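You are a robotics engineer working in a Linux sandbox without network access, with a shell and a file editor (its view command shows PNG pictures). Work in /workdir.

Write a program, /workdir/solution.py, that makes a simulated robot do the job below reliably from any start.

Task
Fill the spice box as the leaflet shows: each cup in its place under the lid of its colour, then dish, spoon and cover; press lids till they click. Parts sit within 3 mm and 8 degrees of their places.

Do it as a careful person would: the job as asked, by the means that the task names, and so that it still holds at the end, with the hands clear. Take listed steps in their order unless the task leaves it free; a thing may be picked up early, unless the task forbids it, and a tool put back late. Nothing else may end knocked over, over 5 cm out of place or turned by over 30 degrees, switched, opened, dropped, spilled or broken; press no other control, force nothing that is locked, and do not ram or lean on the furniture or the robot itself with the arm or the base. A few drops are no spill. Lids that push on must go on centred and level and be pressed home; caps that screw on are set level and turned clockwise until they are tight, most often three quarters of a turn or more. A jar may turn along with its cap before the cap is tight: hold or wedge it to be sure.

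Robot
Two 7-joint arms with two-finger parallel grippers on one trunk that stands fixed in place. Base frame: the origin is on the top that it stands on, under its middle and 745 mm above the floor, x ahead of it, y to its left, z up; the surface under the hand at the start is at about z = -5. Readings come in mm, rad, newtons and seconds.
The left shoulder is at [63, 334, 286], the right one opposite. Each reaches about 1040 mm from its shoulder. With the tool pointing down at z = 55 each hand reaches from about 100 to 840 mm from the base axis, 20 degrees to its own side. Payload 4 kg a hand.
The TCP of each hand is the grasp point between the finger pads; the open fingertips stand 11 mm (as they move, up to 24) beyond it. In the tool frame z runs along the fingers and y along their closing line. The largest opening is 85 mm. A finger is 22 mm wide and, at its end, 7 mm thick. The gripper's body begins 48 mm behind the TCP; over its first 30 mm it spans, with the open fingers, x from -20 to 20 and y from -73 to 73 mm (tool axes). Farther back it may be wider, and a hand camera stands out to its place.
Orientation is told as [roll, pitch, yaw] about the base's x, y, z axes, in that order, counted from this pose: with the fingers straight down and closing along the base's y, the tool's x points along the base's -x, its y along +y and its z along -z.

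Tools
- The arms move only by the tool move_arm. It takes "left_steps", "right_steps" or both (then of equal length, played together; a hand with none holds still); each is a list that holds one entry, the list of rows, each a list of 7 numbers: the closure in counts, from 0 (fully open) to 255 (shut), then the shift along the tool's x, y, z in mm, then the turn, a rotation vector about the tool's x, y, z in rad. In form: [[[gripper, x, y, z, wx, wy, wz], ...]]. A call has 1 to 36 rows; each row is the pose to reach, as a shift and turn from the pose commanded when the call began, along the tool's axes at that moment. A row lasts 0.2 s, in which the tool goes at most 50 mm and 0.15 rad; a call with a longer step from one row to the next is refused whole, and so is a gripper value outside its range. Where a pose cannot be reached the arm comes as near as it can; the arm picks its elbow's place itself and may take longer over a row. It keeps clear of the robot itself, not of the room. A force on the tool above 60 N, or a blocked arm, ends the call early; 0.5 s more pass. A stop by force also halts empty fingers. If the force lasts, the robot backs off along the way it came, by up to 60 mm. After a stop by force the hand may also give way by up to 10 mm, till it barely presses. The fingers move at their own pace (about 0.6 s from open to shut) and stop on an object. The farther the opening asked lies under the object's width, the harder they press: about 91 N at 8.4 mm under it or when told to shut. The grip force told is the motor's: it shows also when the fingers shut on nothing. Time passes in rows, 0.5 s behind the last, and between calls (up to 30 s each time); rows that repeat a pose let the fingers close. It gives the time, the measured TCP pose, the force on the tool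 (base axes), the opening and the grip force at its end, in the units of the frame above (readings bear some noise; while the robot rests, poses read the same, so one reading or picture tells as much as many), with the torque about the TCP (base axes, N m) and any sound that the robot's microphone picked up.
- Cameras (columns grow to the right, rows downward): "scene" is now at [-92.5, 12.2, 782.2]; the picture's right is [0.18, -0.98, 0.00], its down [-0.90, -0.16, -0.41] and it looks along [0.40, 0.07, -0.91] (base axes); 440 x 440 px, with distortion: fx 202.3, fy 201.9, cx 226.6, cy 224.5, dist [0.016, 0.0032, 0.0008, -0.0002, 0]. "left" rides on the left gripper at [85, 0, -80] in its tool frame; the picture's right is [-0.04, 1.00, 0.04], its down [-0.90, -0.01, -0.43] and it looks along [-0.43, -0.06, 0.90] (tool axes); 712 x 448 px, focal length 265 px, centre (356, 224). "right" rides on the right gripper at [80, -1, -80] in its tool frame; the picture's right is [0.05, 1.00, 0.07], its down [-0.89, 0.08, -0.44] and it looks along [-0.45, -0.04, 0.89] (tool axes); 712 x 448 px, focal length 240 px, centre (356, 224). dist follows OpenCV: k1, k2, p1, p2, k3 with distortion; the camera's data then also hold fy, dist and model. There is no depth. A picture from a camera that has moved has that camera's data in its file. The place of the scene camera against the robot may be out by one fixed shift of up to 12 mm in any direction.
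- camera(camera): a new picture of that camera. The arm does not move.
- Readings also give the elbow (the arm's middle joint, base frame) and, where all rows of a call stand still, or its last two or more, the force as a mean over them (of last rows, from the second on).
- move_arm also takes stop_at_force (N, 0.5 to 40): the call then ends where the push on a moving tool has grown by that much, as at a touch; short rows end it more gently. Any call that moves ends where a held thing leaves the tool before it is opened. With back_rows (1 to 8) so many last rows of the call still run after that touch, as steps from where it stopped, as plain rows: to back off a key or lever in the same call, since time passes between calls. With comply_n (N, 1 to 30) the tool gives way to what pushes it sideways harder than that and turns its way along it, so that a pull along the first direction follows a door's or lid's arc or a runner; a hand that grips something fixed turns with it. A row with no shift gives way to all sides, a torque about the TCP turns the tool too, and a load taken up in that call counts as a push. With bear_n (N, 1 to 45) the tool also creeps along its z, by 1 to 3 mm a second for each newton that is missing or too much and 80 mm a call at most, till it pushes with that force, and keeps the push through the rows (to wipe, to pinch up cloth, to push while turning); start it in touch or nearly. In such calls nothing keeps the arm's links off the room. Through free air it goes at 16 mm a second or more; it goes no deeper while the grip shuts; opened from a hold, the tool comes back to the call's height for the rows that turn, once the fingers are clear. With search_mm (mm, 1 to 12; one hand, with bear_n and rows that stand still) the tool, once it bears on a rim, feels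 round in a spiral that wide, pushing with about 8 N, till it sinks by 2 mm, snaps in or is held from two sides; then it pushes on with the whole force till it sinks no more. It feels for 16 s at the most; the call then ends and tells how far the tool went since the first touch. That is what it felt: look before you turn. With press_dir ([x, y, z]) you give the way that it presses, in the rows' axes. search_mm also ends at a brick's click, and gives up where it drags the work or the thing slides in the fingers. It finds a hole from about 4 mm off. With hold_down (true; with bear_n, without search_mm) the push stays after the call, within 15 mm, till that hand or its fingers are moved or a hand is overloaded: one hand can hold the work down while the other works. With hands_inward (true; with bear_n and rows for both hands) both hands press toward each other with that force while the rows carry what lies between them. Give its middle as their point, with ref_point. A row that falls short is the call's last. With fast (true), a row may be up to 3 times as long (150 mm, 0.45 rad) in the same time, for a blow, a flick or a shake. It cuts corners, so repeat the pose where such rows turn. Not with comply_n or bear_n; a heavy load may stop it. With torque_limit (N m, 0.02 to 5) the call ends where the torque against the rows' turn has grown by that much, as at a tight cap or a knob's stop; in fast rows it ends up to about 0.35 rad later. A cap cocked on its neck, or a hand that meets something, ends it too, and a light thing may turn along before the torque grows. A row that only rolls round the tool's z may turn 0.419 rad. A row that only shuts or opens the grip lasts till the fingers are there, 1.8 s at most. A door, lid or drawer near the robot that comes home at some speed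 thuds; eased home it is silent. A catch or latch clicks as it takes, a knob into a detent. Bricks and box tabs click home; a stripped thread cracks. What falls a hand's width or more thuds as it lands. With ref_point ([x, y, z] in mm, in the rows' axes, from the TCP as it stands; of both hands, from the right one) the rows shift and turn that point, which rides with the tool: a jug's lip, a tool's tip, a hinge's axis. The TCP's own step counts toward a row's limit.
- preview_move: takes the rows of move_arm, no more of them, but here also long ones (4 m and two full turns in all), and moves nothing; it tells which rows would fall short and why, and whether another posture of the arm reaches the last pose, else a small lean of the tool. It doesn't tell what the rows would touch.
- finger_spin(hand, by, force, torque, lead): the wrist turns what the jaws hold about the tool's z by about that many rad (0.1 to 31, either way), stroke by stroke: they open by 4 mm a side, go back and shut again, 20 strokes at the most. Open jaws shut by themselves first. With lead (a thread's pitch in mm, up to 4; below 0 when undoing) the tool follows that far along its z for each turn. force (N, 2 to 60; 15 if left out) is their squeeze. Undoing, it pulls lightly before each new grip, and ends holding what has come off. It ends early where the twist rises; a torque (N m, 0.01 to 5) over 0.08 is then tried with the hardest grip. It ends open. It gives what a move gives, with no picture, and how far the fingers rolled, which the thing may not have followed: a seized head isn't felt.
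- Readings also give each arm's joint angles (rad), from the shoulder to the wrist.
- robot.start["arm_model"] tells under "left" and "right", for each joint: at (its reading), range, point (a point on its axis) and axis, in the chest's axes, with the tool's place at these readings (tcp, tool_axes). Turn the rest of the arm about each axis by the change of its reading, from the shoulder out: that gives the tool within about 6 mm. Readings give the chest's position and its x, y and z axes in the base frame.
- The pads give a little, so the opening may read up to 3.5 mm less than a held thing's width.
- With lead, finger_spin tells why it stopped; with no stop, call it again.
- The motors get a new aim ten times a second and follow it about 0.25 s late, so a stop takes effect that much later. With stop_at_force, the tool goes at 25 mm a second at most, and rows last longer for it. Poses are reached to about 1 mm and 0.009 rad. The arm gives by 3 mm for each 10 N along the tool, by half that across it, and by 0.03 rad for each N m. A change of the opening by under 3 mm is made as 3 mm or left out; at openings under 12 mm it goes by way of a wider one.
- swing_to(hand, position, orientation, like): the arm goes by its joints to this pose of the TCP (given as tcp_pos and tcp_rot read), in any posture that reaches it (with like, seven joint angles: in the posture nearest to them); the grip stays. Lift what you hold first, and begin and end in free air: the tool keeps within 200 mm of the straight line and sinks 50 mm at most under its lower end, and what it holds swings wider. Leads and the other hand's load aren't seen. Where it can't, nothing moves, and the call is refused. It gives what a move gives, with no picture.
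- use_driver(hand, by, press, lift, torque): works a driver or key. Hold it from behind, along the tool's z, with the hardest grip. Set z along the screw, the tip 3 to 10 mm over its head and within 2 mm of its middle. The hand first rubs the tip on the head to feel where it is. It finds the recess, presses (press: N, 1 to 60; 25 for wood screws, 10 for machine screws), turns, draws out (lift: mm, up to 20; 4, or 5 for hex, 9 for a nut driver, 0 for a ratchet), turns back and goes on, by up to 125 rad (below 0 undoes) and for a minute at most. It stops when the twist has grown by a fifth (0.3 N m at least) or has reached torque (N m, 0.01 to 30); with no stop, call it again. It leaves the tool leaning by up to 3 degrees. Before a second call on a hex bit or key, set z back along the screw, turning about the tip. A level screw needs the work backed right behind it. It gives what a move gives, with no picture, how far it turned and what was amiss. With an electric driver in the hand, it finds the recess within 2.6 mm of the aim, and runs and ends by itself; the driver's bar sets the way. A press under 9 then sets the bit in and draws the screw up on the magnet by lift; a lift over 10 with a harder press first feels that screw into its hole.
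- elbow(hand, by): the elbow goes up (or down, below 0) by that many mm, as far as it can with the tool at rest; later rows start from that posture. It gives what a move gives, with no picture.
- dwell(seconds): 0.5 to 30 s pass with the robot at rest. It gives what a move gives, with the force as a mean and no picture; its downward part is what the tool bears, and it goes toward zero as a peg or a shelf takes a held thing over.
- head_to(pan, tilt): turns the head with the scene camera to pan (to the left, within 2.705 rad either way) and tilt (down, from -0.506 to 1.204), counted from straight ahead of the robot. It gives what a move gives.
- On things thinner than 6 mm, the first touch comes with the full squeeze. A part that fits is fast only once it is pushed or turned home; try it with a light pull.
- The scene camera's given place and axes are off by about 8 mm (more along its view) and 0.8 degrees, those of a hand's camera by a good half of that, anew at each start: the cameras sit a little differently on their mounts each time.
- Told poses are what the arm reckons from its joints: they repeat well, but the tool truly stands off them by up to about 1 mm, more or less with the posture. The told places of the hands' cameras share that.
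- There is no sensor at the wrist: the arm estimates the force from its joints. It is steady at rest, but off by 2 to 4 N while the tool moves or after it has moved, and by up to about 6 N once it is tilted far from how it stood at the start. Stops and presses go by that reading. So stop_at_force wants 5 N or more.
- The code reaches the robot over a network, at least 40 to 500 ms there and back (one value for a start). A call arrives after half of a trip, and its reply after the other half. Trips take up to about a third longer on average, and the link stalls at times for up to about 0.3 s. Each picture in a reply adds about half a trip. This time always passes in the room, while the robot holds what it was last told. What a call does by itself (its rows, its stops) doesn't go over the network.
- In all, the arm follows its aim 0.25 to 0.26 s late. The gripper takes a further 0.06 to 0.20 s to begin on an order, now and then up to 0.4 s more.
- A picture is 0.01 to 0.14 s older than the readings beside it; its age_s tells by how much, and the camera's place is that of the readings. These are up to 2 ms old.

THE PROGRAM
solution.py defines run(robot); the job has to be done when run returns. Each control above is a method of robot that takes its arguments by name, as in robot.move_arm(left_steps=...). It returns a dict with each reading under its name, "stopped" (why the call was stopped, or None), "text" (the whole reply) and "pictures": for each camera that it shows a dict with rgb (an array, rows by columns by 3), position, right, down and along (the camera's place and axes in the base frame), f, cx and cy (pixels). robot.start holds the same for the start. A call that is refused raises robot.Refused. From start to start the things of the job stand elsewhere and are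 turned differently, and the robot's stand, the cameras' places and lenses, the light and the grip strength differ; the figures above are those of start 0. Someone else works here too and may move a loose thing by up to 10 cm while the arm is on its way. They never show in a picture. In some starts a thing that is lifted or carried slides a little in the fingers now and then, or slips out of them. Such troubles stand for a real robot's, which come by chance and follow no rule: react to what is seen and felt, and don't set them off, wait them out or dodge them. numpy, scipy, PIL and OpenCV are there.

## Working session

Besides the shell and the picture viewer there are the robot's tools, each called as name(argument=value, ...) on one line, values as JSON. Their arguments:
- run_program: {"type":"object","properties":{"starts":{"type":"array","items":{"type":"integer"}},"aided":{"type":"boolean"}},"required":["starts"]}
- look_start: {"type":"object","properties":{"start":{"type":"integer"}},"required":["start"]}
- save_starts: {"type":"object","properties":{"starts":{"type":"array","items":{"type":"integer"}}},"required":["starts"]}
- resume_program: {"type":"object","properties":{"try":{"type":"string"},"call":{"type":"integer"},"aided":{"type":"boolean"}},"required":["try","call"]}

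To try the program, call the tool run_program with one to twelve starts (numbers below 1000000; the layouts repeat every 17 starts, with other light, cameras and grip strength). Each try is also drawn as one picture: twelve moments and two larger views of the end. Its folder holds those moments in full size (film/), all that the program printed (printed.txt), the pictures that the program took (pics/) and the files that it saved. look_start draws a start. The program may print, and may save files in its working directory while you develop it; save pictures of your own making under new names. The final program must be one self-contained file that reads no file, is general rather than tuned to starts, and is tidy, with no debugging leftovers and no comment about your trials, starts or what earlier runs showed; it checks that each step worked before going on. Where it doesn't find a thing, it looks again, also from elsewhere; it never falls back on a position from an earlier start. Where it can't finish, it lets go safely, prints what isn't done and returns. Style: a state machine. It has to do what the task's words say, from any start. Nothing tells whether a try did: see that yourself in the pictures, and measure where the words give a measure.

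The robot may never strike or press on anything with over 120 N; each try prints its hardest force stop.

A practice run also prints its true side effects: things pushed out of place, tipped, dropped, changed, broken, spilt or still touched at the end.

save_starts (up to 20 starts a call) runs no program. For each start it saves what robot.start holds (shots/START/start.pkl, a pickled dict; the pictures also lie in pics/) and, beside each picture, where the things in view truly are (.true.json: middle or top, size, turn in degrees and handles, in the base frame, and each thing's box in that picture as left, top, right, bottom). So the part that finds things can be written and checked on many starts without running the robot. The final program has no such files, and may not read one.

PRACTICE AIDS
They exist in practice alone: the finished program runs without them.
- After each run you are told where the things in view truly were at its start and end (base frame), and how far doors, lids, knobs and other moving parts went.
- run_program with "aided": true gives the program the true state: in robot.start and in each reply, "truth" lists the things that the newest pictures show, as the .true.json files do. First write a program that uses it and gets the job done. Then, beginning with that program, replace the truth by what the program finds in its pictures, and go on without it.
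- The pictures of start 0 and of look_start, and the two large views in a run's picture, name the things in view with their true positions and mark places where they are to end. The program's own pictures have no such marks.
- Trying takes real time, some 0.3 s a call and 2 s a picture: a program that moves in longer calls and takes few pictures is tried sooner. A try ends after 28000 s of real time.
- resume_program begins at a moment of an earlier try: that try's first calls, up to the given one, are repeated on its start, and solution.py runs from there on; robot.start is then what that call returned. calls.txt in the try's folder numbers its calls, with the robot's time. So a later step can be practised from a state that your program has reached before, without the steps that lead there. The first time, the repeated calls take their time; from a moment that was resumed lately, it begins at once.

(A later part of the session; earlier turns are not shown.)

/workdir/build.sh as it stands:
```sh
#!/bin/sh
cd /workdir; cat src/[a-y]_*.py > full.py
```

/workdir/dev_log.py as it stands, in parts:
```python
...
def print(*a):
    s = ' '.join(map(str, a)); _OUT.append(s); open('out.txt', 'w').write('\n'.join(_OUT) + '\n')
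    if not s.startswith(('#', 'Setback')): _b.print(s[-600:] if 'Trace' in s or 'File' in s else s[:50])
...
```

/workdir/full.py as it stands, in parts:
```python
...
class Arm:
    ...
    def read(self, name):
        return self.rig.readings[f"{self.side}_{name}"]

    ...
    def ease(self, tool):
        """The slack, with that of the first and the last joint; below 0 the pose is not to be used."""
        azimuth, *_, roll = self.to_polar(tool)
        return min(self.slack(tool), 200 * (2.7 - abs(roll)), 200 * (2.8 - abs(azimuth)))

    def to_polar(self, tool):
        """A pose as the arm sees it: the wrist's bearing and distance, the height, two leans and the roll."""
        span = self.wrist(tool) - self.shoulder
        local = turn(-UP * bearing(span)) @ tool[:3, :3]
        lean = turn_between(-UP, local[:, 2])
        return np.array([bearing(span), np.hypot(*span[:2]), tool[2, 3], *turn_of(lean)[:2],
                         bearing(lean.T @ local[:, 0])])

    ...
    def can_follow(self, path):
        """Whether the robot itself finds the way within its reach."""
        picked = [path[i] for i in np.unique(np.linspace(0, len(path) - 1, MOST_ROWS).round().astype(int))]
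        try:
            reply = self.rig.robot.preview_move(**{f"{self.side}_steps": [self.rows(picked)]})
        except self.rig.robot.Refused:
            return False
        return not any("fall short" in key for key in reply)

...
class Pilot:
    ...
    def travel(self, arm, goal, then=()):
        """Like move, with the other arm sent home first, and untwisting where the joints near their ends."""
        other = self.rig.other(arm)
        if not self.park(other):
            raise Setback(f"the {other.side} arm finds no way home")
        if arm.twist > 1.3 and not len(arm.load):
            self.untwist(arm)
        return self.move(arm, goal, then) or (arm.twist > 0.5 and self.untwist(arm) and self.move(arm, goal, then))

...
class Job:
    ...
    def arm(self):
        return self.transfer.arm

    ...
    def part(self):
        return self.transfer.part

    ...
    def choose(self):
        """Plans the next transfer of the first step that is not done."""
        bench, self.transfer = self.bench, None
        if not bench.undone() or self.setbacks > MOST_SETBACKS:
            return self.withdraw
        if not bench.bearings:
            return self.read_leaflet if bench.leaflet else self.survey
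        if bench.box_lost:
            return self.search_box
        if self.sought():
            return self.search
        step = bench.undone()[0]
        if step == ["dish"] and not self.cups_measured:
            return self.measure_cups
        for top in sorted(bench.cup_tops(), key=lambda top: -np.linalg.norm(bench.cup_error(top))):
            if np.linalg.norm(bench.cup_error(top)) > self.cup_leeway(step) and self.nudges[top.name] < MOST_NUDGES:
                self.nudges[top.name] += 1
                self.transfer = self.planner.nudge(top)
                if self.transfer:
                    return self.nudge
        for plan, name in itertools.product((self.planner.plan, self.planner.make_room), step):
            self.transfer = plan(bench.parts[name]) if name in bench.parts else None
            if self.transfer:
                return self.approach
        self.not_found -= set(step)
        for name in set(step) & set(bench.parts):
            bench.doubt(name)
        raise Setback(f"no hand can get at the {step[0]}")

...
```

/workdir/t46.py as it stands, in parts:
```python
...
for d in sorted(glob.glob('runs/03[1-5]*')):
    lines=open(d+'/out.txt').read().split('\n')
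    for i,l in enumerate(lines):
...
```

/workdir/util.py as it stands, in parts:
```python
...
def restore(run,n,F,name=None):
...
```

```bash
cd /workdir && grep -n -B3 -A6 "finds no way" runs/039_start80005/out.txt | cut -c1-110 | head -22; cat > t51.py <<'E'
import full as F, numpy as np, sys, re, glob
from util import *
np.set_printoptions(precision=2)
for d in sorted(glob.glob('runs/03[2359]*')):
    lines=open(d+'/out.txt').read().split('\n'); L=None
    for i,l in enumerate(lines):
        if 'finds no way' in l:
            n=int(re.match(r'#(\d+)',lines[i-1]).group(1)); m=int(re.match(r'#(\d+)',lines[i+1]).group(1)); job,b,view,L=restore(d[5:],n,F,'approach'); t=job.transfer
            print(d[5:],t.part.name,t.arm.side,t.pick[:3,3].round(),t.arm.to_polar(t.pick).round(2),'ease',round(t.arm.ease(t.pick)),[L[k][0][:7] for k in range(n+1,m+1)])
            k=[k for k in range(n+1,m+1) if L[k][0]=='preview_move' and 'fall short' in L[k][2].get('text','')]
            if k: print('     ',L[k[-1]][2]['text'][:230].replace('\n',' | '))
E
python3 t51.py
```

```text
60-#216 492s set_down dz [-1.7  1.1  0.5] F [2.4, 0.2, -0.8] snap
61-#219 497s choose green lid left risk 1.4 w 16.1 drop 0 cost 10.2 
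62-#219 506s approach  sup 0.00
63:Setback in approach: the left arm finds no way to the green lid
64-#222 509s recover 
65-#224 509s choose green lid left risk 1.4 w 16.1 drop 0 cost 13.2 
66-#224 509s approach  sup 0.00
67:Setback in approach: the left arm finds no way to the green lid
68-#225 516s recover 
69-#227 516s choose green lid left risk 1.4 w 16.1 drop 0 cost 16.2 
70-#227 516s approach  sup 0.00
71:Setback in approach: the left arm finds no way to the green lid
72-#228 523s recover 
73-#230 523s choose green lid right risk 4.0 w 16.1 drop 0 cost 16.3 RELAY
74-#230 532s approach  sup 0.66
75-#233 541s grasp width 15.6 f 74.2
76-#239 547s sight hold [ 0.7 -0.1  0.   0. ] q 0.60 held  tin 
77-#241 554s set_down dz [-0.4  0.4 -0.4] F [0.4, -1.9, -1.5] snap
032_start31011 green lid left [ 155. -379.   33.] [ -1.36 699.55  33.3   -0.17  -0.04   1.93] ease 24 ['preview', 'move_ar', 'preview']
      left hand would fall short: row 27, 28, 29, 30, 31, 32 (row 27: the arm would meet the robot's body; short by 5.0 mm and 0.0 rad; no clear posture reaches the last pose from here; it does with the tool turned by [-0.14, 0.227, 0.0
032_start31011 green lid left [ 155. -379.   33.] [ -1.36 699.55  33.3   -0.17  -0.04   1.93] ease 24 ['preview']
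      left hand would fall short: row 27, 28, 29, 30, 31, 32 (row 27: the arm would meet the robot's body; short by 5.0 mm and 0.0 rad; no clear posture reaches the last pose from here; it does with the tool turned by [-0.14, 0.227, 0.0
033_start40400 yellow cup right [188. 340.  43.] [  1.38 682.63  43.29   0.     0.     0.03] ease 39 ['preview', 'move_ar', 'move_ar', 'move_ar', 'preview']
      right hand would fall short: row 32, 33, 34, 35, 36 (row 32: the arm would meet the robot's body; short by 6.0 mm and 0.0 rad; no clear posture reaches the last pose from here; it does with the tool turned by [0.209, 0.157, 0.0] r
035_start50005 yellow cup right [188. 340.  44.] [  1.38 682.3   44.45   0.01   0.    -0.12] ease 40 ['preview', 'move_ar', 'move_ar', 'move_ar', 'preview']
      right hand would fall short: row 34, 35, 36 (row 34: the arm would meet the robot's body; short by 13.0 mm and 0.0 rad; no clear posture reaches the last pose from here; it does with the tool turned by [0.087, 0.244, 0.0] rad abou
035_start50005 yellow cup right [188. 340.  44.] [  1.38 682.3   44.45   0.01   0.     0.4 ] ease 40 ['preview']
      right hand would fall short: row 32, 33, 34, 35, 36 (row 32: the arm would meet the robot's body; short by 5.0 mm and 0.0 rad; no clear posture reaches the last pose from here; it does with the tool turned by [0.14, 0.227, 0.0] ra
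035_start50006 white lid left [ 152. -399.   34.] [ -1.38 714.48  34.49  -0.15  -0.06   1.95] ease 9 ['preview', 'move_ar', 'preview']
      left hand would fall short: row 31, 32, 33, 34, 35, 36 (row 31: the arm would meet the robot's body; short by 8.0 mm and 0.0 rad; no clear posture reaches the last pose from here; it does with the tool turned by [-0.279, 0.436, 0.
039_start80005 green lid left [ 152. -380.   33.] [ -1.37 700.19  32.95  -0.17  -0.04   1.84] ease 23 ['preview', 'move_ar', 'preview']
      left hand would fall short: row 30 (row 30: the arm would meet the robot's body; short by 15.0 mm and 0.0 rad; another posture of the arm reaches the last pose)
039_start80005 green lid left [ 152. -380.   33.] [ -1.37 700.19  32.95  -0.17  -0.04   1.84] ease 23 ['preview']
      left hand would fall short: row 30 (row 30: the arm would meet the robot's body; short by 15.0 mm and 0.0 rad; another posture of the arm reaches the last pose)
039_start80005 green lid left [ 152. -380.   33.] [ -1.37 700.19  32.95  -0.17  -0.04   1.84] ease 23 ['preview']
      left hand would fall short: row 30 (row 30: the arm would meet the robot's body; short by 15.0 mm and 0.0 rad; another posture of the arm reaches the last pose)
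```

```bash
cd /workdir && sh build.sh && cp full.py solution.py && cp full.py tmp/good_039.py && wc -l solution.py && awk 'length>120' solution.py; grep -c -i -E "truth|open\(|pickle|debug" solution.py; python3 -c "print([s%17 for s in (100001,110104,120207,130301,140405,150512,160606,170701,180813,190912,201021,211119)])"
```

```text
2370 solution.py
0
[7, 12, 0, 13, 2, 11, 7, 4, 1, 2, 13, 13]
```

run_program(starts=[100001,100002,100003,100004,100005,100006,100007,100008,100009,100010,100011,100012])

```text
start 100001: the program ran to its end; ended at 1159 s after 539 calls; force stops 0; side effects: none; picture: runs/040_start100001/film.png
truly, at the start (base frame, mm): spice tin middle [376.0, -73.0, 41.0], turned 80.0 degrees; yellow turmeric cup middle [356.0, 320.0, 22.0], turned -32.0 degrees; red chilli cup middle [296.0, 235.0, 22.0], turned 98.0 degrees; green coriander cup middle [145.0, 40.0, 14.0], turned -4.0 degrees; white ginger cup middle [229.0, 11.0, 22.0], turned 11.0 degrees; blue mustard cup middle [218.0, 279.0, 22.0], turned -149.0 degrees; orange cumin cup middle [137.0, 173.0, 14.0], turned -81.0 degrees; black pepper cup middle [513.0, 357.0, 14.0], turned -108.0 degrees; inner dish middle [366.0, 121.0, 12.0], turned 50.0 degrees; brass spice spoon middle [239.0, -79.0, 9.0], turned 89.0 degrees; yellow cup lid middle [339.0, -498.0, 12.0], turned -104.0 degrees; red cup lid middle [566.0, -388.0, 7.0], turned 118.0 degrees; green cup lid middle [229.0, -421.0, 14.0], turned -28.0 degrees; white cup lid middle [236.0, -223.0, 14.0], turned -81.0 degrees; blue cup lid middle [376.0, -436.0, 14.0], turned 108.0 degrees; orange cup lid middle [105.0, -220.0, 7.0], turned 152.0 degrees
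truly, at the end (base frame, mm): spice tin middle [378.0, -72.0, 41.0], turned 79.0 degrees; spice tin cover middle [378.0, -72.0, 86.0], turned 46.0 degrees; red tray middle [291.0, -765.0, 6.0], turned -110.0 degrees; yellow towel middle [29.0, -755.0, 17.0], its own corners [[54.0, -864.0, -3.0], [102.0, -808.0, 10.0], [-27.0, -630.0, -3.0], [60.0, -829.0, 39.0]], 18% lying open
Setback in grasp: the fingers shut to 0.0 mm on the spoon
The spice box is filled and closed.

start 100002: the program ran to its end; ended at 760 s after 421 calls; force stops 0; side effects: none; picture: runs/040_start100002/film.png
truly, at the start (base frame, mm): spice tin middle [411.0, 93.0, 38.0], turned -96.0 degrees; yellow turmeric cup middle [188.0, 340.0, 20.0], turned -17.0 degrees; red chilli cup middle [463.0, 533.0, 16.0], turned -31.0 degrees; green coriander cup middle [135.0, 200.0, 12.0], turned 160.0 degrees; white ginger cup middle [227.0, 160.0, 20.0], turned -102.0 degrees; blue mustard cup middle [339.0, 420.0, 20.0], turned -82.0 degrees; orange cumin cup middle [232.0, 441.0, 20.0], turned -171.0 degrees; black pepper cup middle [546.0, 433.0, 12.0], turned -143.0 degrees; inner dish middle [382.0, 299.0, 11.0], turned -89.0 degrees; brass spice spoon middle [255.0, 55.0, 8.0], turned 32.0 degrees; yellow cup lid middle [274.0, -56.0, 13.0], turned -125.0 degrees; red cup lid middle [556.0, -225.0, 10.0], turned -173.0 degrees; green cup lid middle [356.0, -255.0, 13.0], turned -29.0 degrees; white cup lid middle [184.0, -137.0, 5.0], turned -127.0 degrees; blue cup lid middle [445.0, -303.0, 13.0], turned 170.0 degrees; orange cup lid middle [169.0, -40.0, 5.0], turned 59.0 degrees
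truly, at the end (base frame, mm): spice tin middle [412.0, 92.0, 38.0], turned -96.0 degrees; spice tin cover middle [412.0, 92.0, 80.0], turned -4.0 degrees; yellow towel middle [118.0, -613.0, 15.0], its own corners [[153.0, -719.0, -4.0], [196.0, -658.0, 9.0], [49.0, -494.0, -4.0], [156.0, -683.0, 38.0]], 18% lying open; red tray middle [391.0, -631.0, 5.0], turned -79.0 degrees
Setback in approach: the right arm finds no way to the yellow cup
Setback in sight: the cover has slid in the fingers
The spice box is filled and closed.

start 100003: the program ran to its end; ended at 1025 s after 488 calls; force stops 0; side effects: none; picture: runs/040_start100003/film.png
truly, at the start (base frame, mm): spice tin middle [380.0, -48.0, 32.0], turned -107.0 degrees; yellow turmeric cup middle [275.0, 264.0, 15.0], turned -166.0 degrees; red chilli cup middle [484.0, 366.0, 12.0], turned -36.0 degrees; green coriander cup middle [190.0, 230.0, 12.0], turned 6.0 degrees; white ginger cup middle [368.0, 383.0, 12.0], turned -30.0 degrees; blue mustard cup middle [280.0, 342.0, 15.0], turned -125.0 degrees; orange cumin cup middle [378.0, 286.0, 15.0], turned 40.0 degrees; black pepper cup middle [243.0, 63.0, 15.0], turned -19.0 degrees; inner dish middle [406.0, 152.0, 7.0], turned -171.0 degrees; brass spice spoon middle [238.0, 6.0, 4.0], turned 159.0 degrees; yellow cup lid middle [269.0, -468.0, 1.0], turned 108.0 degrees; red cup lid middle [229.0, -104.0, 8.0], turned -92.0 degrees; green cup lid middle [360.0, -368.0, 8.0], turned -92.0 degrees; blue cup lid middle [421.0, -399.0, 8.0], turned 15.0 degrees; orange cup lid middle [205.0, -197.0, 8.0], turned -64.0 degrees; black cup lid middle [31.0, -213.0, 1.0], turned -33.0 degrees
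truly, at the end (base frame, mm): spice tin middle [381.0, -48.0, 32.0], turned -108.0 degrees; green coriander cup middle [430.0, -47.0, 19.0], turned 105.0 degrees; white ginger cup middle [405.0, -4.0, 19.0], turned -54.0 degrees; blue mustard cup middle [355.0, -6.0, 19.0], turned 115.0 degrees; orange cumin cup middle [331.0, -49.0, 19.0], turned -10.0 degrees; black pepper cup middle [356.0, -92.0, 19.0], turned -28.0 degrees; inner dish middle [381.0, -48.0, 60.0], turned 174.0 degrees; brass spice spoon middle [357.0, -59.0, 60.0], turned -155.0 degrees; yellow cup lid middle [381.0, -48.0, 40.0], turned -173.0 degrees; red cup lid middle [407.0, -90.0, 40.0], turned -60.0 degrees; green cup lid middle [430.0, -47.0, 40.0], turned 75.0 degrees; white cup lid middle [405.0, -4.0, 40.0], turned 155.0 degrees; blue cup lid middle [355.0, -6.0, 40.0], turned -15.0 degrees; orange cup lid middle [331.0, -49.0, 40.0], turned -11.0 degrees; black cup lid middle [356.0, -92.0, 40.0], turned -2.0 degrees; spice tin cover middle [381.0, -48.0, 72.0], turned 60.0 degrees
The spice box is filled and closed.

start 100004: the program ran to its end; ended at 1113 s after 524 calls; force stops 0; side effects: none; picture: runs/040_start100004/film.png
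truly, at the start (base frame, mm): spice tin middle [388.0, -10.0, 40.0], turned -99.0 degrees; yellow turmeric cup middle [190.0, 353.0, 21.0], turned -154.0 degrees; red chilli cup middle [257.0, 143.0, 21.0], turned -157.0 degrees; green coriander cup middle [61.0, 86.0, 13.0], turned -3.0 degrees; white ginger cup middle [369.0, 408.0, 13.0], turned 37.0 degrees; blue mustard cup middle [219.0, 55.0, 21.0], turned -168.0 degrees; orange cumin cup middle [364.0, 312.0, 21.0], turned -47.0 degrees; black pepper cup middle [467.0, 353.0, 21.0], turned 35.0 degrees; inner dish middle [397.0, 173.0, 12.0], turned -2.0 degrees; brass spice spoon middle [261.0, -41.0, 8.0], turned -77.0 degrees; yellow cup lid middle [335.0, -387.0, 13.0], turned 32.0 degrees; red cup lid middle [603.0, -362.0, 5.0], turned -55.0 degrees; green cup lid middle [237.0, -120.0, 13.0], turned 51.0 degrees; white cup lid middle [106.0, -217.0, 5.0], turned 31.0 degrees; blue cup lid middle [424.0, -432.0, 12.0], turned -135.0 degrees; orange cup lid middle [272.0, -187.0, 13.0], turned -154.0 degrees
truly, at the end (base frame, mm): spice tin middle [389.0, -9.0, 40.0], turned -99.0 degrees; yellow turmeric cup middle [389.0, -9.0, 25.0], turned 174.0 degrees; green coriander cup middle [441.0, 5.0, 25.0], turned -99.0 degrees; white ginger cup middle [404.0, 44.0, 25.0], turned -80.0 degrees; blue mustard cup middle [351.0, 30.0, 25.0], turned -162.0 degrees; orange cumin cup middle [336.0, -22.0, 25.0], turned -68.0 degrees; black pepper cup middle [374.0, -62.0, 25.0], turned 81.0 degrees; inner dish middle [389.0, -9.0, 70.0], turned -19.0 degrees; brass spice spoon middle [364.0, -26.0, 70.0], turned -146.0 degrees; yellow cup lid middle [389.0, -9.0, 48.0], turned 83.0 degrees; red cup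 lid middle [427.0, -48.0, 48.0], turned -68.0 degrees; green cup lid middle [441.0, 5.0, 48.0], turned 41.0 degrees; white cup lid middle [404.0, 44.0, 48.0], turned -65.0 degrees; blue cup lid middle [351.0, 30.0, 48.0], turned -63.0 degrees; orange cup lid middle [336.0, -22.0, 48.0], turned -107.0 degrees; black cup lid middle [374.0, -62.0, 48.0], turned 99.0 degrees
Setback in grasp: the fingers shut to 0.0 mm on the orange cup
The spice box is filled and closed.

start 100005: the program ran to its end; ended at 1329 s after 617 calls; force stops 0; side effects: none; picture: runs/040_start100005/film.png
truly, at the start (base frame, mm): spice tin middle [394.0, 73.0, 35.0], turned -74.0 degrees; yellow turmeric cup middle [330.0, 432.0, 18.0], turned 101.0 degrees; red chilli cup middle [250.0, 246.0, 18.0], turned -16.0 degrees; green coriander cup middle [137.0, 237.0, 11.0], turned -83.0 degrees; white ginger cup middle [250.0, 150.0, 18.0], turned 25.0 degrees; blue mustard cup middle [475.0, 415.0, 18.0], turned -96.0 degrees; black pepper cup middle [504.0, 494.0, 15.0], turned 122.0 degrees; inner dish middle [394.0, 275.0, 11.0], turned -157.0 degrees; brass spice spoon middle [251.0, 67.0, 7.0], turned 83.0 degrees; yellow cup lid middle [228.0, -84.0, 12.0], turned 52.0 degrees; red cup lid middle [523.0, -241.0, 5.0], turned -162.0 degrees; green cup lid middle [279.0, -260.0, 12.0], turned -171.0 degrees; white cup lid middle [104.0, -124.0, 5.0], turned -170.0 degrees; blue cup lid middle [356.0, -355.0, 10.0], turned -37.0 degrees; orange cup lid middle [136.0, -51.0, 5.0], turned 162.0 degrees; black cup lid middle [239.0, -162.0, 12.0], turned -121.0 degrees
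truly, at the end (base frame, mm): spice tin middle [395.0, 72.0, 35.0], turned -74.0 degrees; spice tin cover middle [395.0, 72.0, 74.0], turned 168.0 degrees; red tray middle [288.0, -663.0, 5.0], turned -96.0 degrees; yellow towel middle [-5.0, -590.0, 16.0], its own corners [[13.0, -700.0, -4.0], [65.0, -647.0, 10.0], [-55.0, -462.0, -4.0], [21.0, -666.0, 38.0]], 18% lying open
Setback in carry: the right arm was stopped on its way: stopped in row 1 (right hand): the held thing left the tool; the commanded pose is now the measured one
Setback in carry: the left arm was stopped on its way: stopped in row 10 (left hand): the held thing left the tool; the commanded pose is now the measured one
The spice box is filled and closed.

start 100006: the program ran to its end; ended at 900 s after 446 calls; force stops 0; side effects: none; picture: runs/040_start100006/film.png
truly, at the start (base frame, mm): spice tin middle [371.0, -69.0, 33.0], turned -101.0 degrees; yellow turmeric cup middle [243.0, 62.0, 15.0], turned -112.0 degrees; red chilli cup middle [521.0, 323.0, 15.0], turned -102.0 degrees; green coriander cup middle [240.0, 313.0, 15.0], turned 120.0 degrees; white ginger cup middle [346.0, 390.0, 8.0], turned 48.0 degrees; blue mustard cup middle [254.0, 202.0, 15.0], turned 102.0 degrees; orange cumin cup middle [160.0, 201.0, 8.0], turned 4.0 degrees; black pepper cup middle [426.0, 352.0, 15.0], turned -11.0 degrees; inner dish middle [403.0, 155.0, 7.0], turned -63.0 degrees; brass spice spoon middle [248.0, -17.0, 4.0], turned 95.0 degrees; yellow cup lid middle [234.0, -191.0, 8.0], turned 90.0 degrees; red cup lid middle [593.0, -371.0, 1.0], turned -54.0 degrees; green cup lid middle [246.0, -125.0, 8.0], turned -39.0 degrees; white cup lid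 middle [283.0, -351.0, 8.0], turned -134.0 degrees; blue cup lid middle [314.0, -470.0, 7.0], turned -127.0 degrees; orange cup lid middle [198.0, -399.0, 8.0], turned -39.0 degrees
truly, at the end (base frame, mm): spice tin middle [372.0, -67.0, 33.0], turned -102.0 degrees; yellow turmeric cup middle [373.0, -66.0, 19.0], turned -128.0 degrees; red chilli cup middle [401.0, -108.0, 19.0], turned -160.0 degrees; green coriander cup middle [422.0, -63.0, 19.0], turned 78.0 degrees; white ginger cup middle [394.0, -22.0, 19.0], turned -34.0 degrees; blue mustard cup middle [343.0, -26.0, 19.0], turned -11.0 degrees; orange cumin cup middle [322.0, -72.0, 19.0], turned -17.0 degrees; black pepper cup middle [352.0, -114.0, 19.0], turned 38.0 degrees; inner dish middle [372.0, -67.0, 60.0], turned -70.0 degrees; brass spice spoon middle [348.0, -80.0, 61.0], turned -153.0 degrees; yellow cup lid middle [373.0, -66.0, 40.0], turned 108.0 degrees; red cup lid middle [401.0, -108.0, 40.0], turned -79.0 degrees; green cup lid middle [422.0, -63.0, 40.0], turned -54.0 degrees; white cup lid middle [394.0, -22.0, 40.0], turned -83.0 degrees; blue cup lid middle [343.0, -26.0, 40.0], turned -60.0 degrees; orange cup lid middle [322.0, -72.0, 40.0], turned 65.0 degrees
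Setback in approach: the green cup is no longer where it was
The spice box is filled and closed.

start 100007: the program ran to its end; ended at 788 s after 434 calls; force stops 0; side effects: none; picture: runs/040_start100007/film.png
truly, at the start (base frame, mm): spice tin middle [392.0, -47.0, 38.0], turned -89.0 degrees; yellow turmeric cup middle [202.0, 382.0, 11.0], turned -21.0 degrees; red chilli cup middle [319.0, 380.0, 15.0], turned -124.0 degrees; green coriander cup middle [185.0, 147.0, 16.0], turned 140.0 degrees; white ginger cup middle [333.0, 307.0, 19.0], turned -76.0 degrees; blue mustard cup middle [237.0, 35.0, 19.0], turned -178.0 degrees; orange cumin cup middle [183.0, 261.0, 16.0], turned 98.0 degrees; black pepper cup middle [475.0, 373.0, 18.0], turned -85.0 degrees; inner dish middle [376.0, 152.0, 10.0], turned -145.0 degrees; brass spice spoon middle [245.0, -46.0, 7.0], turned -104.0 degrees; yellow cup lid middle [380.0, -485.0, 4.0], turned 24.0 degrees; red cup lid middle [593.0, -278.0, 4.0], turned 178.0 degrees; green cup lid middle [143.0, -173.0, 4.0], turned -17.0 degrees; white cup lid middle [226.0, -378.0, 10.0], turned 57.0 degrees; blue cup lid middle [266.0, -178.0, 12.0], turned -13.0 degrees; orange cup lid middle [343.0, -392.0, 12.0], turned 68.0 degrees
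truly, at the end (base frame, mm): spice tin middle [394.0, -44.0, 38.0], turned -90.0 degrees; yellow turmeric cup middle [395.0, -44.0, 23.0], turned -56.0 degrees; green coriander cup middle [449.0, -35.0, 23.0], turned 134.0 degrees; white ginger cup middle [411.0, 6.0, 23.0], turned -178.0 degrees; blue mustard cup middle [358.0, -4.0, 23.0], turned -163.0 degrees; orange cumin cup middle [340.0, -54.0, 23.0], turned 47.0 degrees; black pepper cup middle [376.0, -96.0, 23.0], turned -118.0 degrees; inner dish middle [394.0, -44.0, 68.0], turned -162.0 degrees; brass spice spoon middle [369.0, -59.0, 69.0], turned -149.0 degrees; yellow cup lid middle [395.0, -44.0, 46.0], turned 89.0 degrees; red cup lid middle [428.0, -85.0, 46.0], turned -93.0 degrees; green cup lid middle [449.0, -35.0, 46.0], turned 22.0 degrees; white cup lid middle [411.0, 6.0, 46.0], turned -43.0 degrees; blue cup lid middle [358.0, -4.0, 46.0], turned 8.0 degrees; orange cup lid middle [340.0, -54.0, 46.0], turned 124.0 degrees; black cup lid middle [376.0, -96.0, 46.0], turned -134.0 degrees
The spice box is filled and closed.

start 100008: the program ran to its end; ended at 892 s after 424 calls; force stops 0; side effects: none; picture: runs/040_start100008/film.png
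truly, at the start (base frame, mm): spice tin middle [366.0, -289.0, 40.0], turned -91.0 degrees; yellow turmeric cup middle [88.0, -96.0, 14.0], turned -74.0 degrees; red chilli cup middle [214.0, -38.0, 21.0], turned -107.0 degrees; green coriander cup middle [135.0, 53.0, 19.0], turned -40.0 degrees; white ginger cup middle [344.0, 44.0, 21.0], turned 176.0 degrees; blue mustard cup middle [206.0, -217.0, 21.0], turned -35.0 degrees; orange cumin cup middle [278.0, 101.0, 21.0], turned -84.0 degrees; black pepper cup middle [410.0, 71.0, 21.0], turned 44.0 degrees; inner dish middle [349.0, -95.0, 12.0], turned 49.0 degrees; brass spice spoon middle [206.0, -295.0, 9.0], turned 155.0 degrees; yellow cup lid middle [441.0, -679.0, 14.0], turned 166.0 degrees; red cup lid middle [314.0, -669.0, 14.0], turned -159.0 degrees; green cup lid middle [208.0, -496.0, 14.0], turned 44.0 degrees; white cup lid middle [215.0, -369.0, 14.0], turned 82.0 degrees; blue cup lid middle [218.0, -611.0, 14.0], turned 140.0 degrees; orange cup lid middle [368.0, -701.0, 14.0], turned 138.0 degrees
truly, at the end (base frame, mm): spice tin middle [366.0, -289.0, 40.0], turned -91.0 degrees; inner dish middle [366.0, -289.0, 69.0], turned 11.0 degrees; brass spice spoon middle [341.0, -304.0, 70.0], turned -147.0 degrees; spice tin cover middle [366.0, -289.0, 83.0], turned 50.0 degrees
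Setback in grasp: the fingers shut to 0.0 mm on the yellow cup
The spice box is filled and closed.

start 100009: the program ran to its end; ended at 820 s after 444 calls; force stops 0; side effects: none; picture: runs/040_start100009/film.png
truly, at the start (base frame, mm): spice tin middle [397.0, -206.0, 44.0], turned -80.0 degrees; yellow turmeric cup middle [127.0, 9.0, 17.0], turned 71.0 degrees; red chilli cup middle [338.0, 229.0, 22.0], turned 104.0 degrees; green coriander cup middle [103.0, -92.0, 17.0], turned 173.0 degrees; white ginger cup middle [239.0, -114.0, 25.0], turned 81.0 degrees; blue mustard cup middle [234.0, -19.0, 25.0], turned 68.0 degrees; orange cumin cup middle [291.0, 113.0, 25.0], turned -101.0 degrees; black pepper cup middle [491.0, 202.0, 23.0], turned -32.0 degrees; inner dish middle [393.0, -4.0, 16.0], turned -67.0 degrees; brass spice spoon middle [239.0, -209.0, 12.0], turned 93.0 degrees; yellow cup lid middle [239.0, -291.0, 18.0], turned 160.0 degrees; red cup lid middle [478.0, -583.0, 18.0], turned 108.0 degrees; green cup lid middle [330.0, -569.0, 18.0], turned 59.0 degrees; blue cup lid middle [264.0, -370.0, 18.0], turned -11.0 degrees; orange cup lid middle [403.0, -558.0, 18.0], turned 158.0 degrees; black cup lid middle [186.0, -410.0, 14.0], turned -18.0 degrees
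truly, at the end (base frame, mm): spice tin middle [398.0, -205.0, 44.0], turned -79.0 degrees; inner dish middle [398.0, -205.0, 75.0], turned -96.0 degrees; brass spice spoon middle [372.0, -223.0, 75.0], turned -146.0 degrees; spice tin cover middle [398.0, -205.0, 89.0], turned -117.0 degrees; yellow towel middle [68.0, -895.0, 20.0], its own corners [[98.0, -1002.0, 0.0], [144.0, -944.0, 14.0], [6.0, -773.0, 0.0], [103.0, -967.0, 42.0]], 18% lying open
The spice box is filled and closed.

start 100010: the program ran to its end; ended at 717 s after 405 calls; force stops 0; side effects: none; picture: runs/040_start100010/film.png
truly, at the start (base frame, mm): spice tin middle [462.0, 220.0, 37.0], turned -44.0 degrees; yellow turmeric cup middle [330.0, 529.0, 10.0], turned 114.0 degrees; red chilli cup middle [619.0, 521.0, 18.0], turned 160.0 degrees; green coriander cup middle [700.0, 531.0, 18.0], turned -41.0 degrees; white ginger cup middle [488.0, 513.0, 18.0], turned -78.0 degrees; blue mustard cup middle [398.0, 403.0, 18.0], turned -39.0 degrees; orange cumin cup middle [441.0, 676.0, 10.0], turned 137.0 degrees; black pepper cup middle [802.0, 422.0, 15.0], turned 145.0 degrees; inner dish middle [577.0, 383.0, 9.0], turned 85.0 degrees; brass spice spoon middle [346.0, 339.0, 6.0], turned 33.0 degrees; yellow cup lid middle [236.0, 227.0, 11.0], turned 129.0 degrees; red cup lid middle [424.0, -95.0, 3.0], turned -70.0 degrees; green cup lid middle [103.0, 75.0, 11.0], turned 83.0 degrees; white cup lid middle [283.0, 278.0, 11.0], turned 71.0 degrees; blue cup lid middle [114.0, -42.0, 3.0], turned 151.0 degrees; orange cup lid middle [165.0, 50.0, 11.0], turned -45.0 degrees
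truly, at the end (base frame, mm): spice tin middle [464.0, 220.0, 37.0], turned -44.0 degrees; spice tin cover middle [464.0, 220.0, 81.0], turned -140.0 degrees
Setback in approach: the green cup is no longer where it was
The spice box is filled and closed.

start 100011: the program ran to its end; ended at 819 s after 435 calls; force stops 0; side effects: none; picture: runs/040_start100011/film.png
truly, at the start (base frame, mm): spice tin middle [398.0, 21.0, 35.0], turned -91.0 degrees; yellow turmeric cup middle [165.0, 290.0, 11.0], turned -86.0 degrees; red chilli cup middle [426.0, 461.0, 17.0], turned 118.0 degrees; green coriander cup middle [117.0, 193.0, 11.0], turned -115.0 degrees; white ginger cup middle [498.0, 371.0, 18.0], turned -107.0 degrees; blue mustard cup middle [255.0, 152.0, 18.0], turned -2.0 degrees; orange cumin cup middle [368.0, 372.0, 18.0], turned -27.0 degrees; black pepper cup middle [253.0, 405.0, 18.0], turned 49.0 degrees; inner dish middle [423.0, 242.0, 11.0], turned -28.0 degrees; brass spice spoon middle [266.0, 64.0, 8.0], turned -93.0 degrees; yellow cup lid middle [311.0, -324.0, 12.0], turned 177.0 degrees; red cup lid middle [554.0, -286.0, 4.0], turned 50.0 degrees; green cup lid middle [175.0, -98.0, 9.0], turned 85.0 degrees; white cup lid middle [100.0, -203.0, 4.0], turned 148.0 degrees; blue cup lid middle [199.0, -292.0, 12.0], turned -107.0 degrees; orange cup lid middle [379.0, -283.0, 12.0], turned -77.0 degrees
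truly, at the end (base frame, mm): spice tin middle [399.0, 20.0, 35.0], turned -91.0 degrees; spice tin cover middle [399.0, 20.0, 74.0], turned -54.0 degrees; red tray middle [199.0, -692.0, 5.0], turned -102.0 degrees; yellow towel middle [-19.0, -607.0, 16.0], its own corners [[-6.0, -718.0, -4.0], [48.0, -667.0, 9.0], [-64.0, -477.0, -4.0], [4.0, -684.0, 38.0]], 18% lying open
The spice box is filled and closed.

start 100012: the program ran to its end; ended at 872 s after 492 calls; force stops 0; side effects: none; picture: runs/040_start100012/film.png
truly, at the start (base frame, mm): spice tin middle [367.0, 121.0, 45.0], turned 98.0 degrees; yellow turmeric cup middle [264.0, 229.0, 26.0], turned 17.0 degrees; red chilli cup middle [436.0, 538.0, 23.0], turned 80.0 degrees; green coriander cup middle [170.0, 340.0, 18.0], turned -148.0 degrees; white ginger cup middle [240.0, 292.0, 26.0], turned 173.0 degrees; blue mustard cup middle [343.0, 462.0, 26.0], turned 60.0 degrees; black pepper cup middle [525.0, 493.0, 24.0], turned -54.0 degrees; inner dish middle [398.0, 327.0, 16.0], turned 101.0 degrees; brass spice spoon middle [227.0, 131.0, 13.0], turned -96.0 degrees; yellow cup lid middle [236.0, -28.0, 18.0], turned 14.0 degrees; red cup lid middle [503.0, -234.0, 17.0], turned -124.0 degrees; green cup lid middle [401.0, -231.0, 18.0], turned -114.0 degrees; white cup lid middle [203.0, -194.0, 18.0], turned -175.0 degrees; blue cup lid middle [319.0, -283.0, 15.0], turned 82.0 degrees; orange cup lid middle [143.0, -3.0, 11.0], turned -54.0 degrees; black cup lid middle [120.0, -126.0, 11.0], turned -117.0 degrees
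truly, at the end (base frame, mm): spice tin middle [368.0, 123.0, 45.0], turned 98.0 degrees; inner dish middle [368.0, 123.0, 75.0], turned 69.0 degrees; brass spice spoon middle [340.0, 109.0, 76.0], turned -153.0 degrees; spice tin cover middle [368.0, 123.0, 89.0], turned 118.0 degrees; red tray middle [241.0, -579.0, 10.0], turned -86.0 degrees; yellow towel middle [26.0, -540.0, 20.0], its own corners [[47.0, -650.0, 1.0], [97.0, -595.0, 14.0], [-27.0, -414.0, 1.0], [54.0, -615.0, 43.0]], 18% lying open
The spice box is filled and closed.
```

```bash
cd /workdir && cmp solution.py tmp/good_039.py && echo same && wc -l solution.py && python3 -m py_compile solution.py && ls runs | tail -15 && ls runs/040_start100005 && for d in runs/040_*; do echo "== $d"; cat $d/printed.txt | tail -8; done
```

```text
same
2370 solution.py
039_start80015
039_start80016
039_start80018
040_start100001
040_start100002
040_start100003
040_start100004
040_start100005
040_start100006
040_start100007
040_start100008
040_start100009
040_start100010
040_start100011
040_start100012
calls.txt
film
film.png
pics
printed.txt
solution.py
== runs/040_start100001
Setback in grasp: the fingers shut to 0.0 mm on the spoon
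The spice box is filled and closed.
== runs/040_start100002
Setback in approach: the right arm finds no way to the yellow cup
Setback in sight: the cover has slid in the fingers
The spice box is filled and closed.
== runs/040_start100003
The spice box is filled and closed.
== runs/040_start100004
Setback in grasp: the fingers shut to 0.0 mm on the orange cup
The spice box is filled and closed.
== runs/040_start100005
Setback in carry: the right arm was stopped on its way: stopped in row 1 (right hand): the held thing left the tool; the commanded pose is now the measured one
Setback in carry: the left arm was stopped on its way: stopped in row 10 (left hand): the held thing left the tool; the commanded pose is now the measured one
The spice box is filled and closed.
== runs/040_start100006
Setback in approach: the green cup is no longer where it was
The spice box is filled and closed.
== runs/040_start100007
The spice box is filled and closed.
== runs/040_start100008
Setback in grasp: the fingers shut to 0.0 mm on the yellow cup
The spice box is filled and closed.
== runs/040_start100009
The spice box is filled and closed.
== runs/040_start100010
Setback in approach: the green cup is no longer where it was
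The spice box is filled and closed.
== runs/040_start100011
The spice box is filled and closed.
== runs/040_start100012
The spice box is filled and closed.
```

View /workdir/runs/040_start100005/film.png

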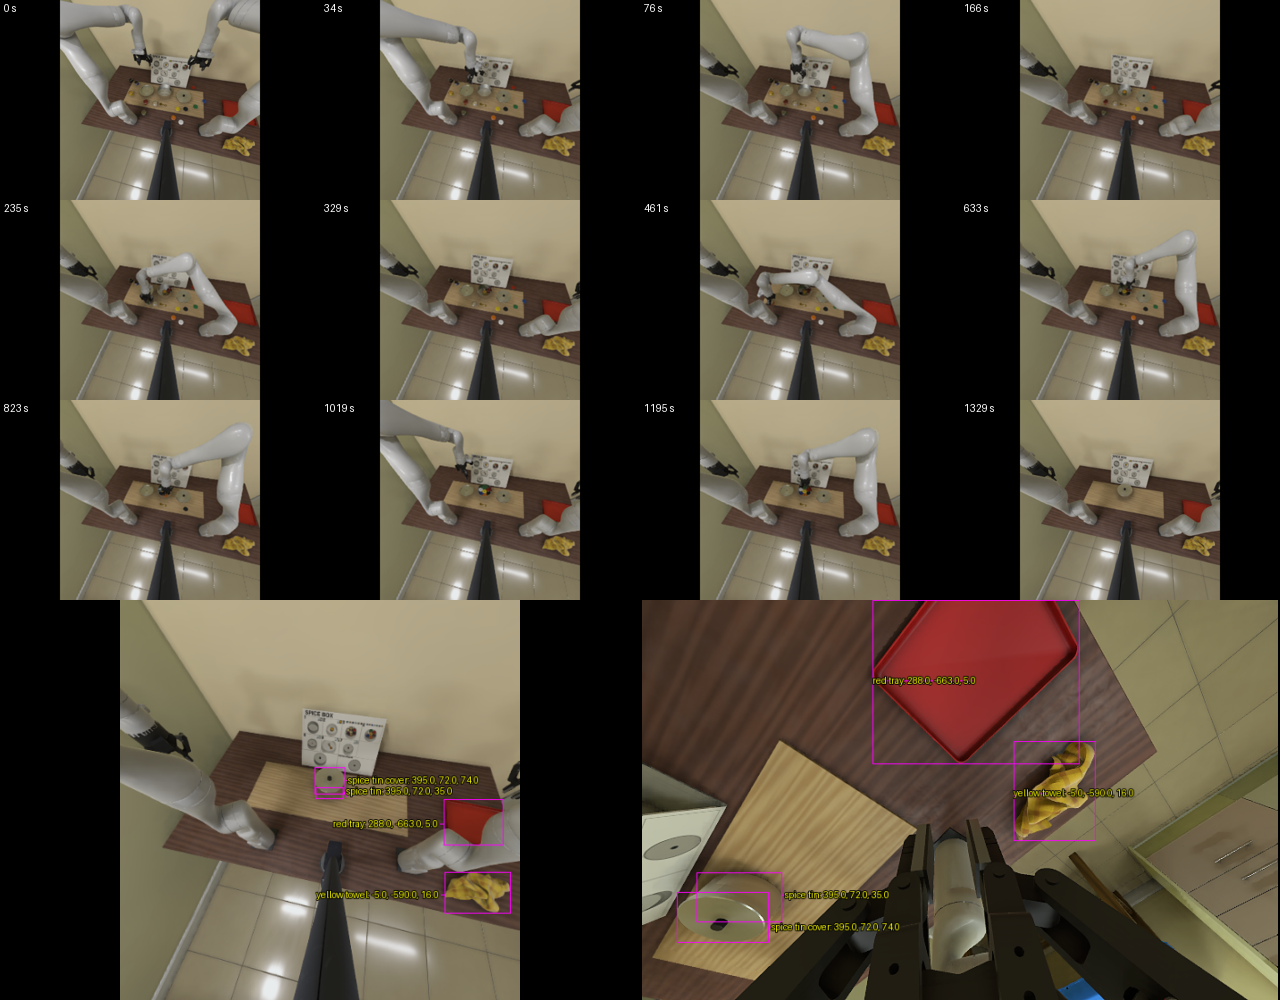

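View /workdir/runs/040_start100002/film.png

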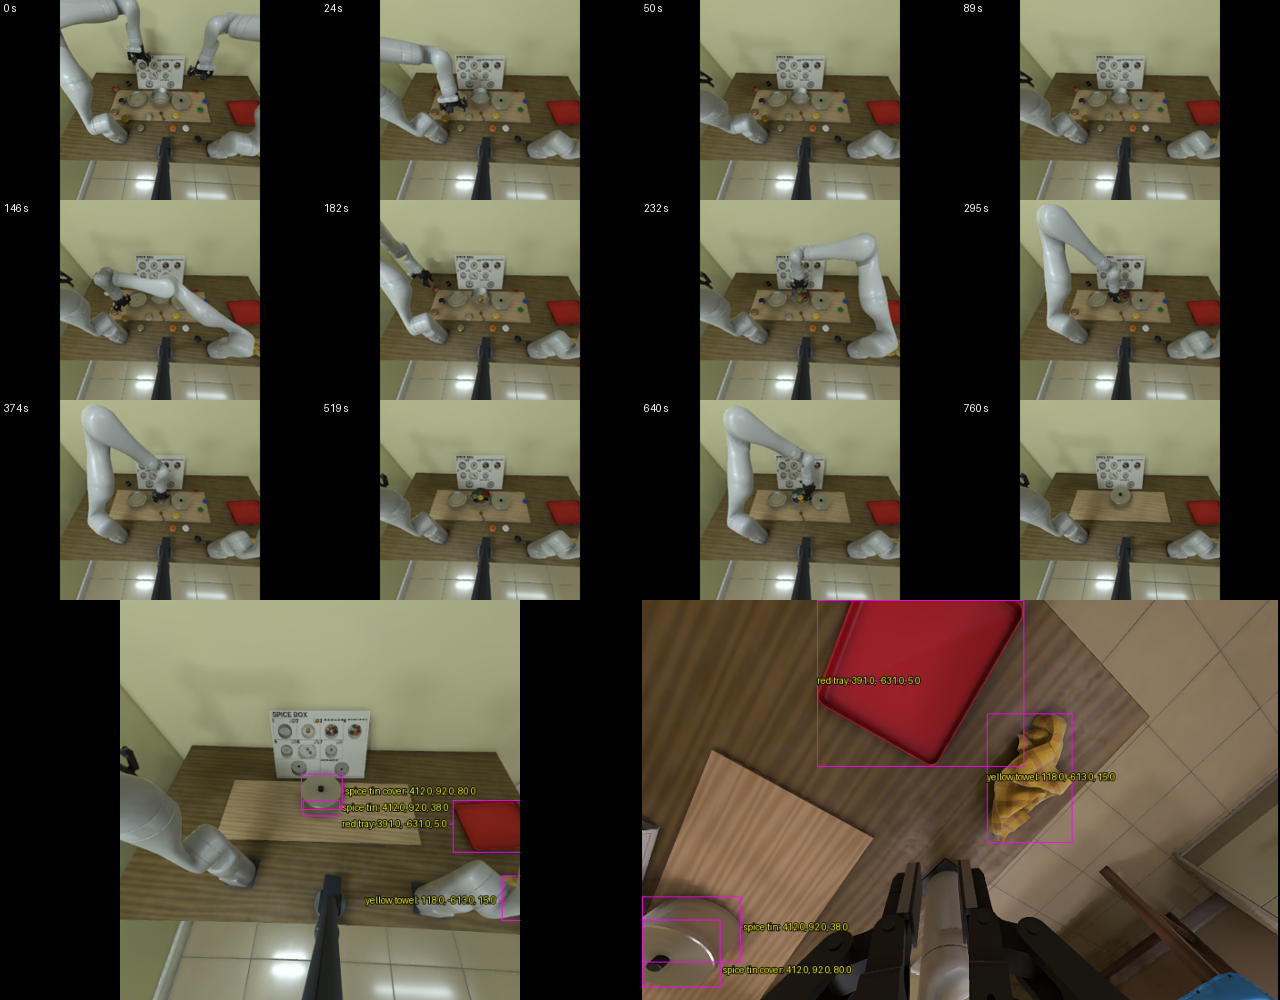

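```bash
cd /workdir && cat t33.py; ls runs/040_start100005/pics | wc -l; ls runs/040_start100005/pics | tail -30; tail -40 runs/040_start100005/calls.txt | cut -c1-200
```

```text
import sys,glob,json,numpy as np,cv2
from util import mont
run=sys.argv[1]; P=np.array(eval(sys.argv[2]),float); a,b=int(sys.argv[3]),int(sys.argv[4]); R=float(sys.argv[5]) if len(sys.argv)>5 else 80
ims=[]
for f in sorted(glob.glob(f'runs/{run}/pics/*.png')):
    n=int(f.split('/')[-1].split('_')[0])
    if not a<=n<=b or 'scene' in f: continue
    c=json.load(open(f[:-4]+'.json')); d=P-c['position']; z=d@c['along']
    if z<20: continue
    u,v=c['cx']+c['f']*(d@c['right'])/z,c['cy']+c['f']*(d@c['down'])/z
    if not(0<u<712 and 0<v<448): continue
    k=110/(R*c['f']/z); im=cv2.warpAffine(cv2.imread(f),np.array([[k,0,110-k*u],[0,k,110-k*v]]),(220,220),flags=cv2.INTER_CUBIC)
    cv2.putText(im,str(n),(3,14),0,0.5,(0,255,255),1); ims.append(im)
print(len(ims)); mont(ims[:20],5)
212
596_left.json
596_left.png
599_left.json
599_left.png
605_right.json
605_right.png
612_right.json
612_right.png
618_left.json
618_left.png
621_left.json
621_left.png
624_left.json
624_left.png
631_left.json
631_left.png
636_left.json
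636_left.png
640_left.json
640_left.png
648_left.json
648_left.png
654_left.json
654_left.png
657_left.json
657_left.png
664_left.json
664_left.png
671_left.json
671_left.png
578 1252.9 s move_arm
579 1254.8 s move_arm
580 1257.2 s move_arm
581 1257.5 s camera
582 1258.3 s preview_move
583 1261.8 s move_arm
584 1262.2 s camera
585 1264.5 s move_arm
586 1267.9 s move_arm
587 1269.6 s move_arm
588 1271.1 s move_arm
589 1271.5 s preview_move
590 1276.0 s move_arm
591 1278.0 s move_arm
592 1278.3 s camera
593 1281.3 s move_arm
594 1284.8 s move_arm
595 1286.0 s move_arm
596 1287.5 s move_arm
597 1289.9 s move_arm
598 1290.3 s camera
599 1292.9 s preview_move
600 1297.6 s move_arm
601 1298.0 s camera
602 1300.3 s move_arm
603 1303.2 s move_arm
604 1304.7 s move_arm
605 1306.2 s move_arm
606 1306.6 s preview_move
607 1309.9 s move_arm
608 1310.3 s camera
609 1313.2 s move_arm
610 1316.0 s move_arm
611 1317.5 s move_arm
612 1318.8 s move_arm
613 1320.3 s move_arm
614 1322.6 s move_arm
615 1323.0 s camera
616 1323.7 s preview_move
617 1328.9 s move_arm
```

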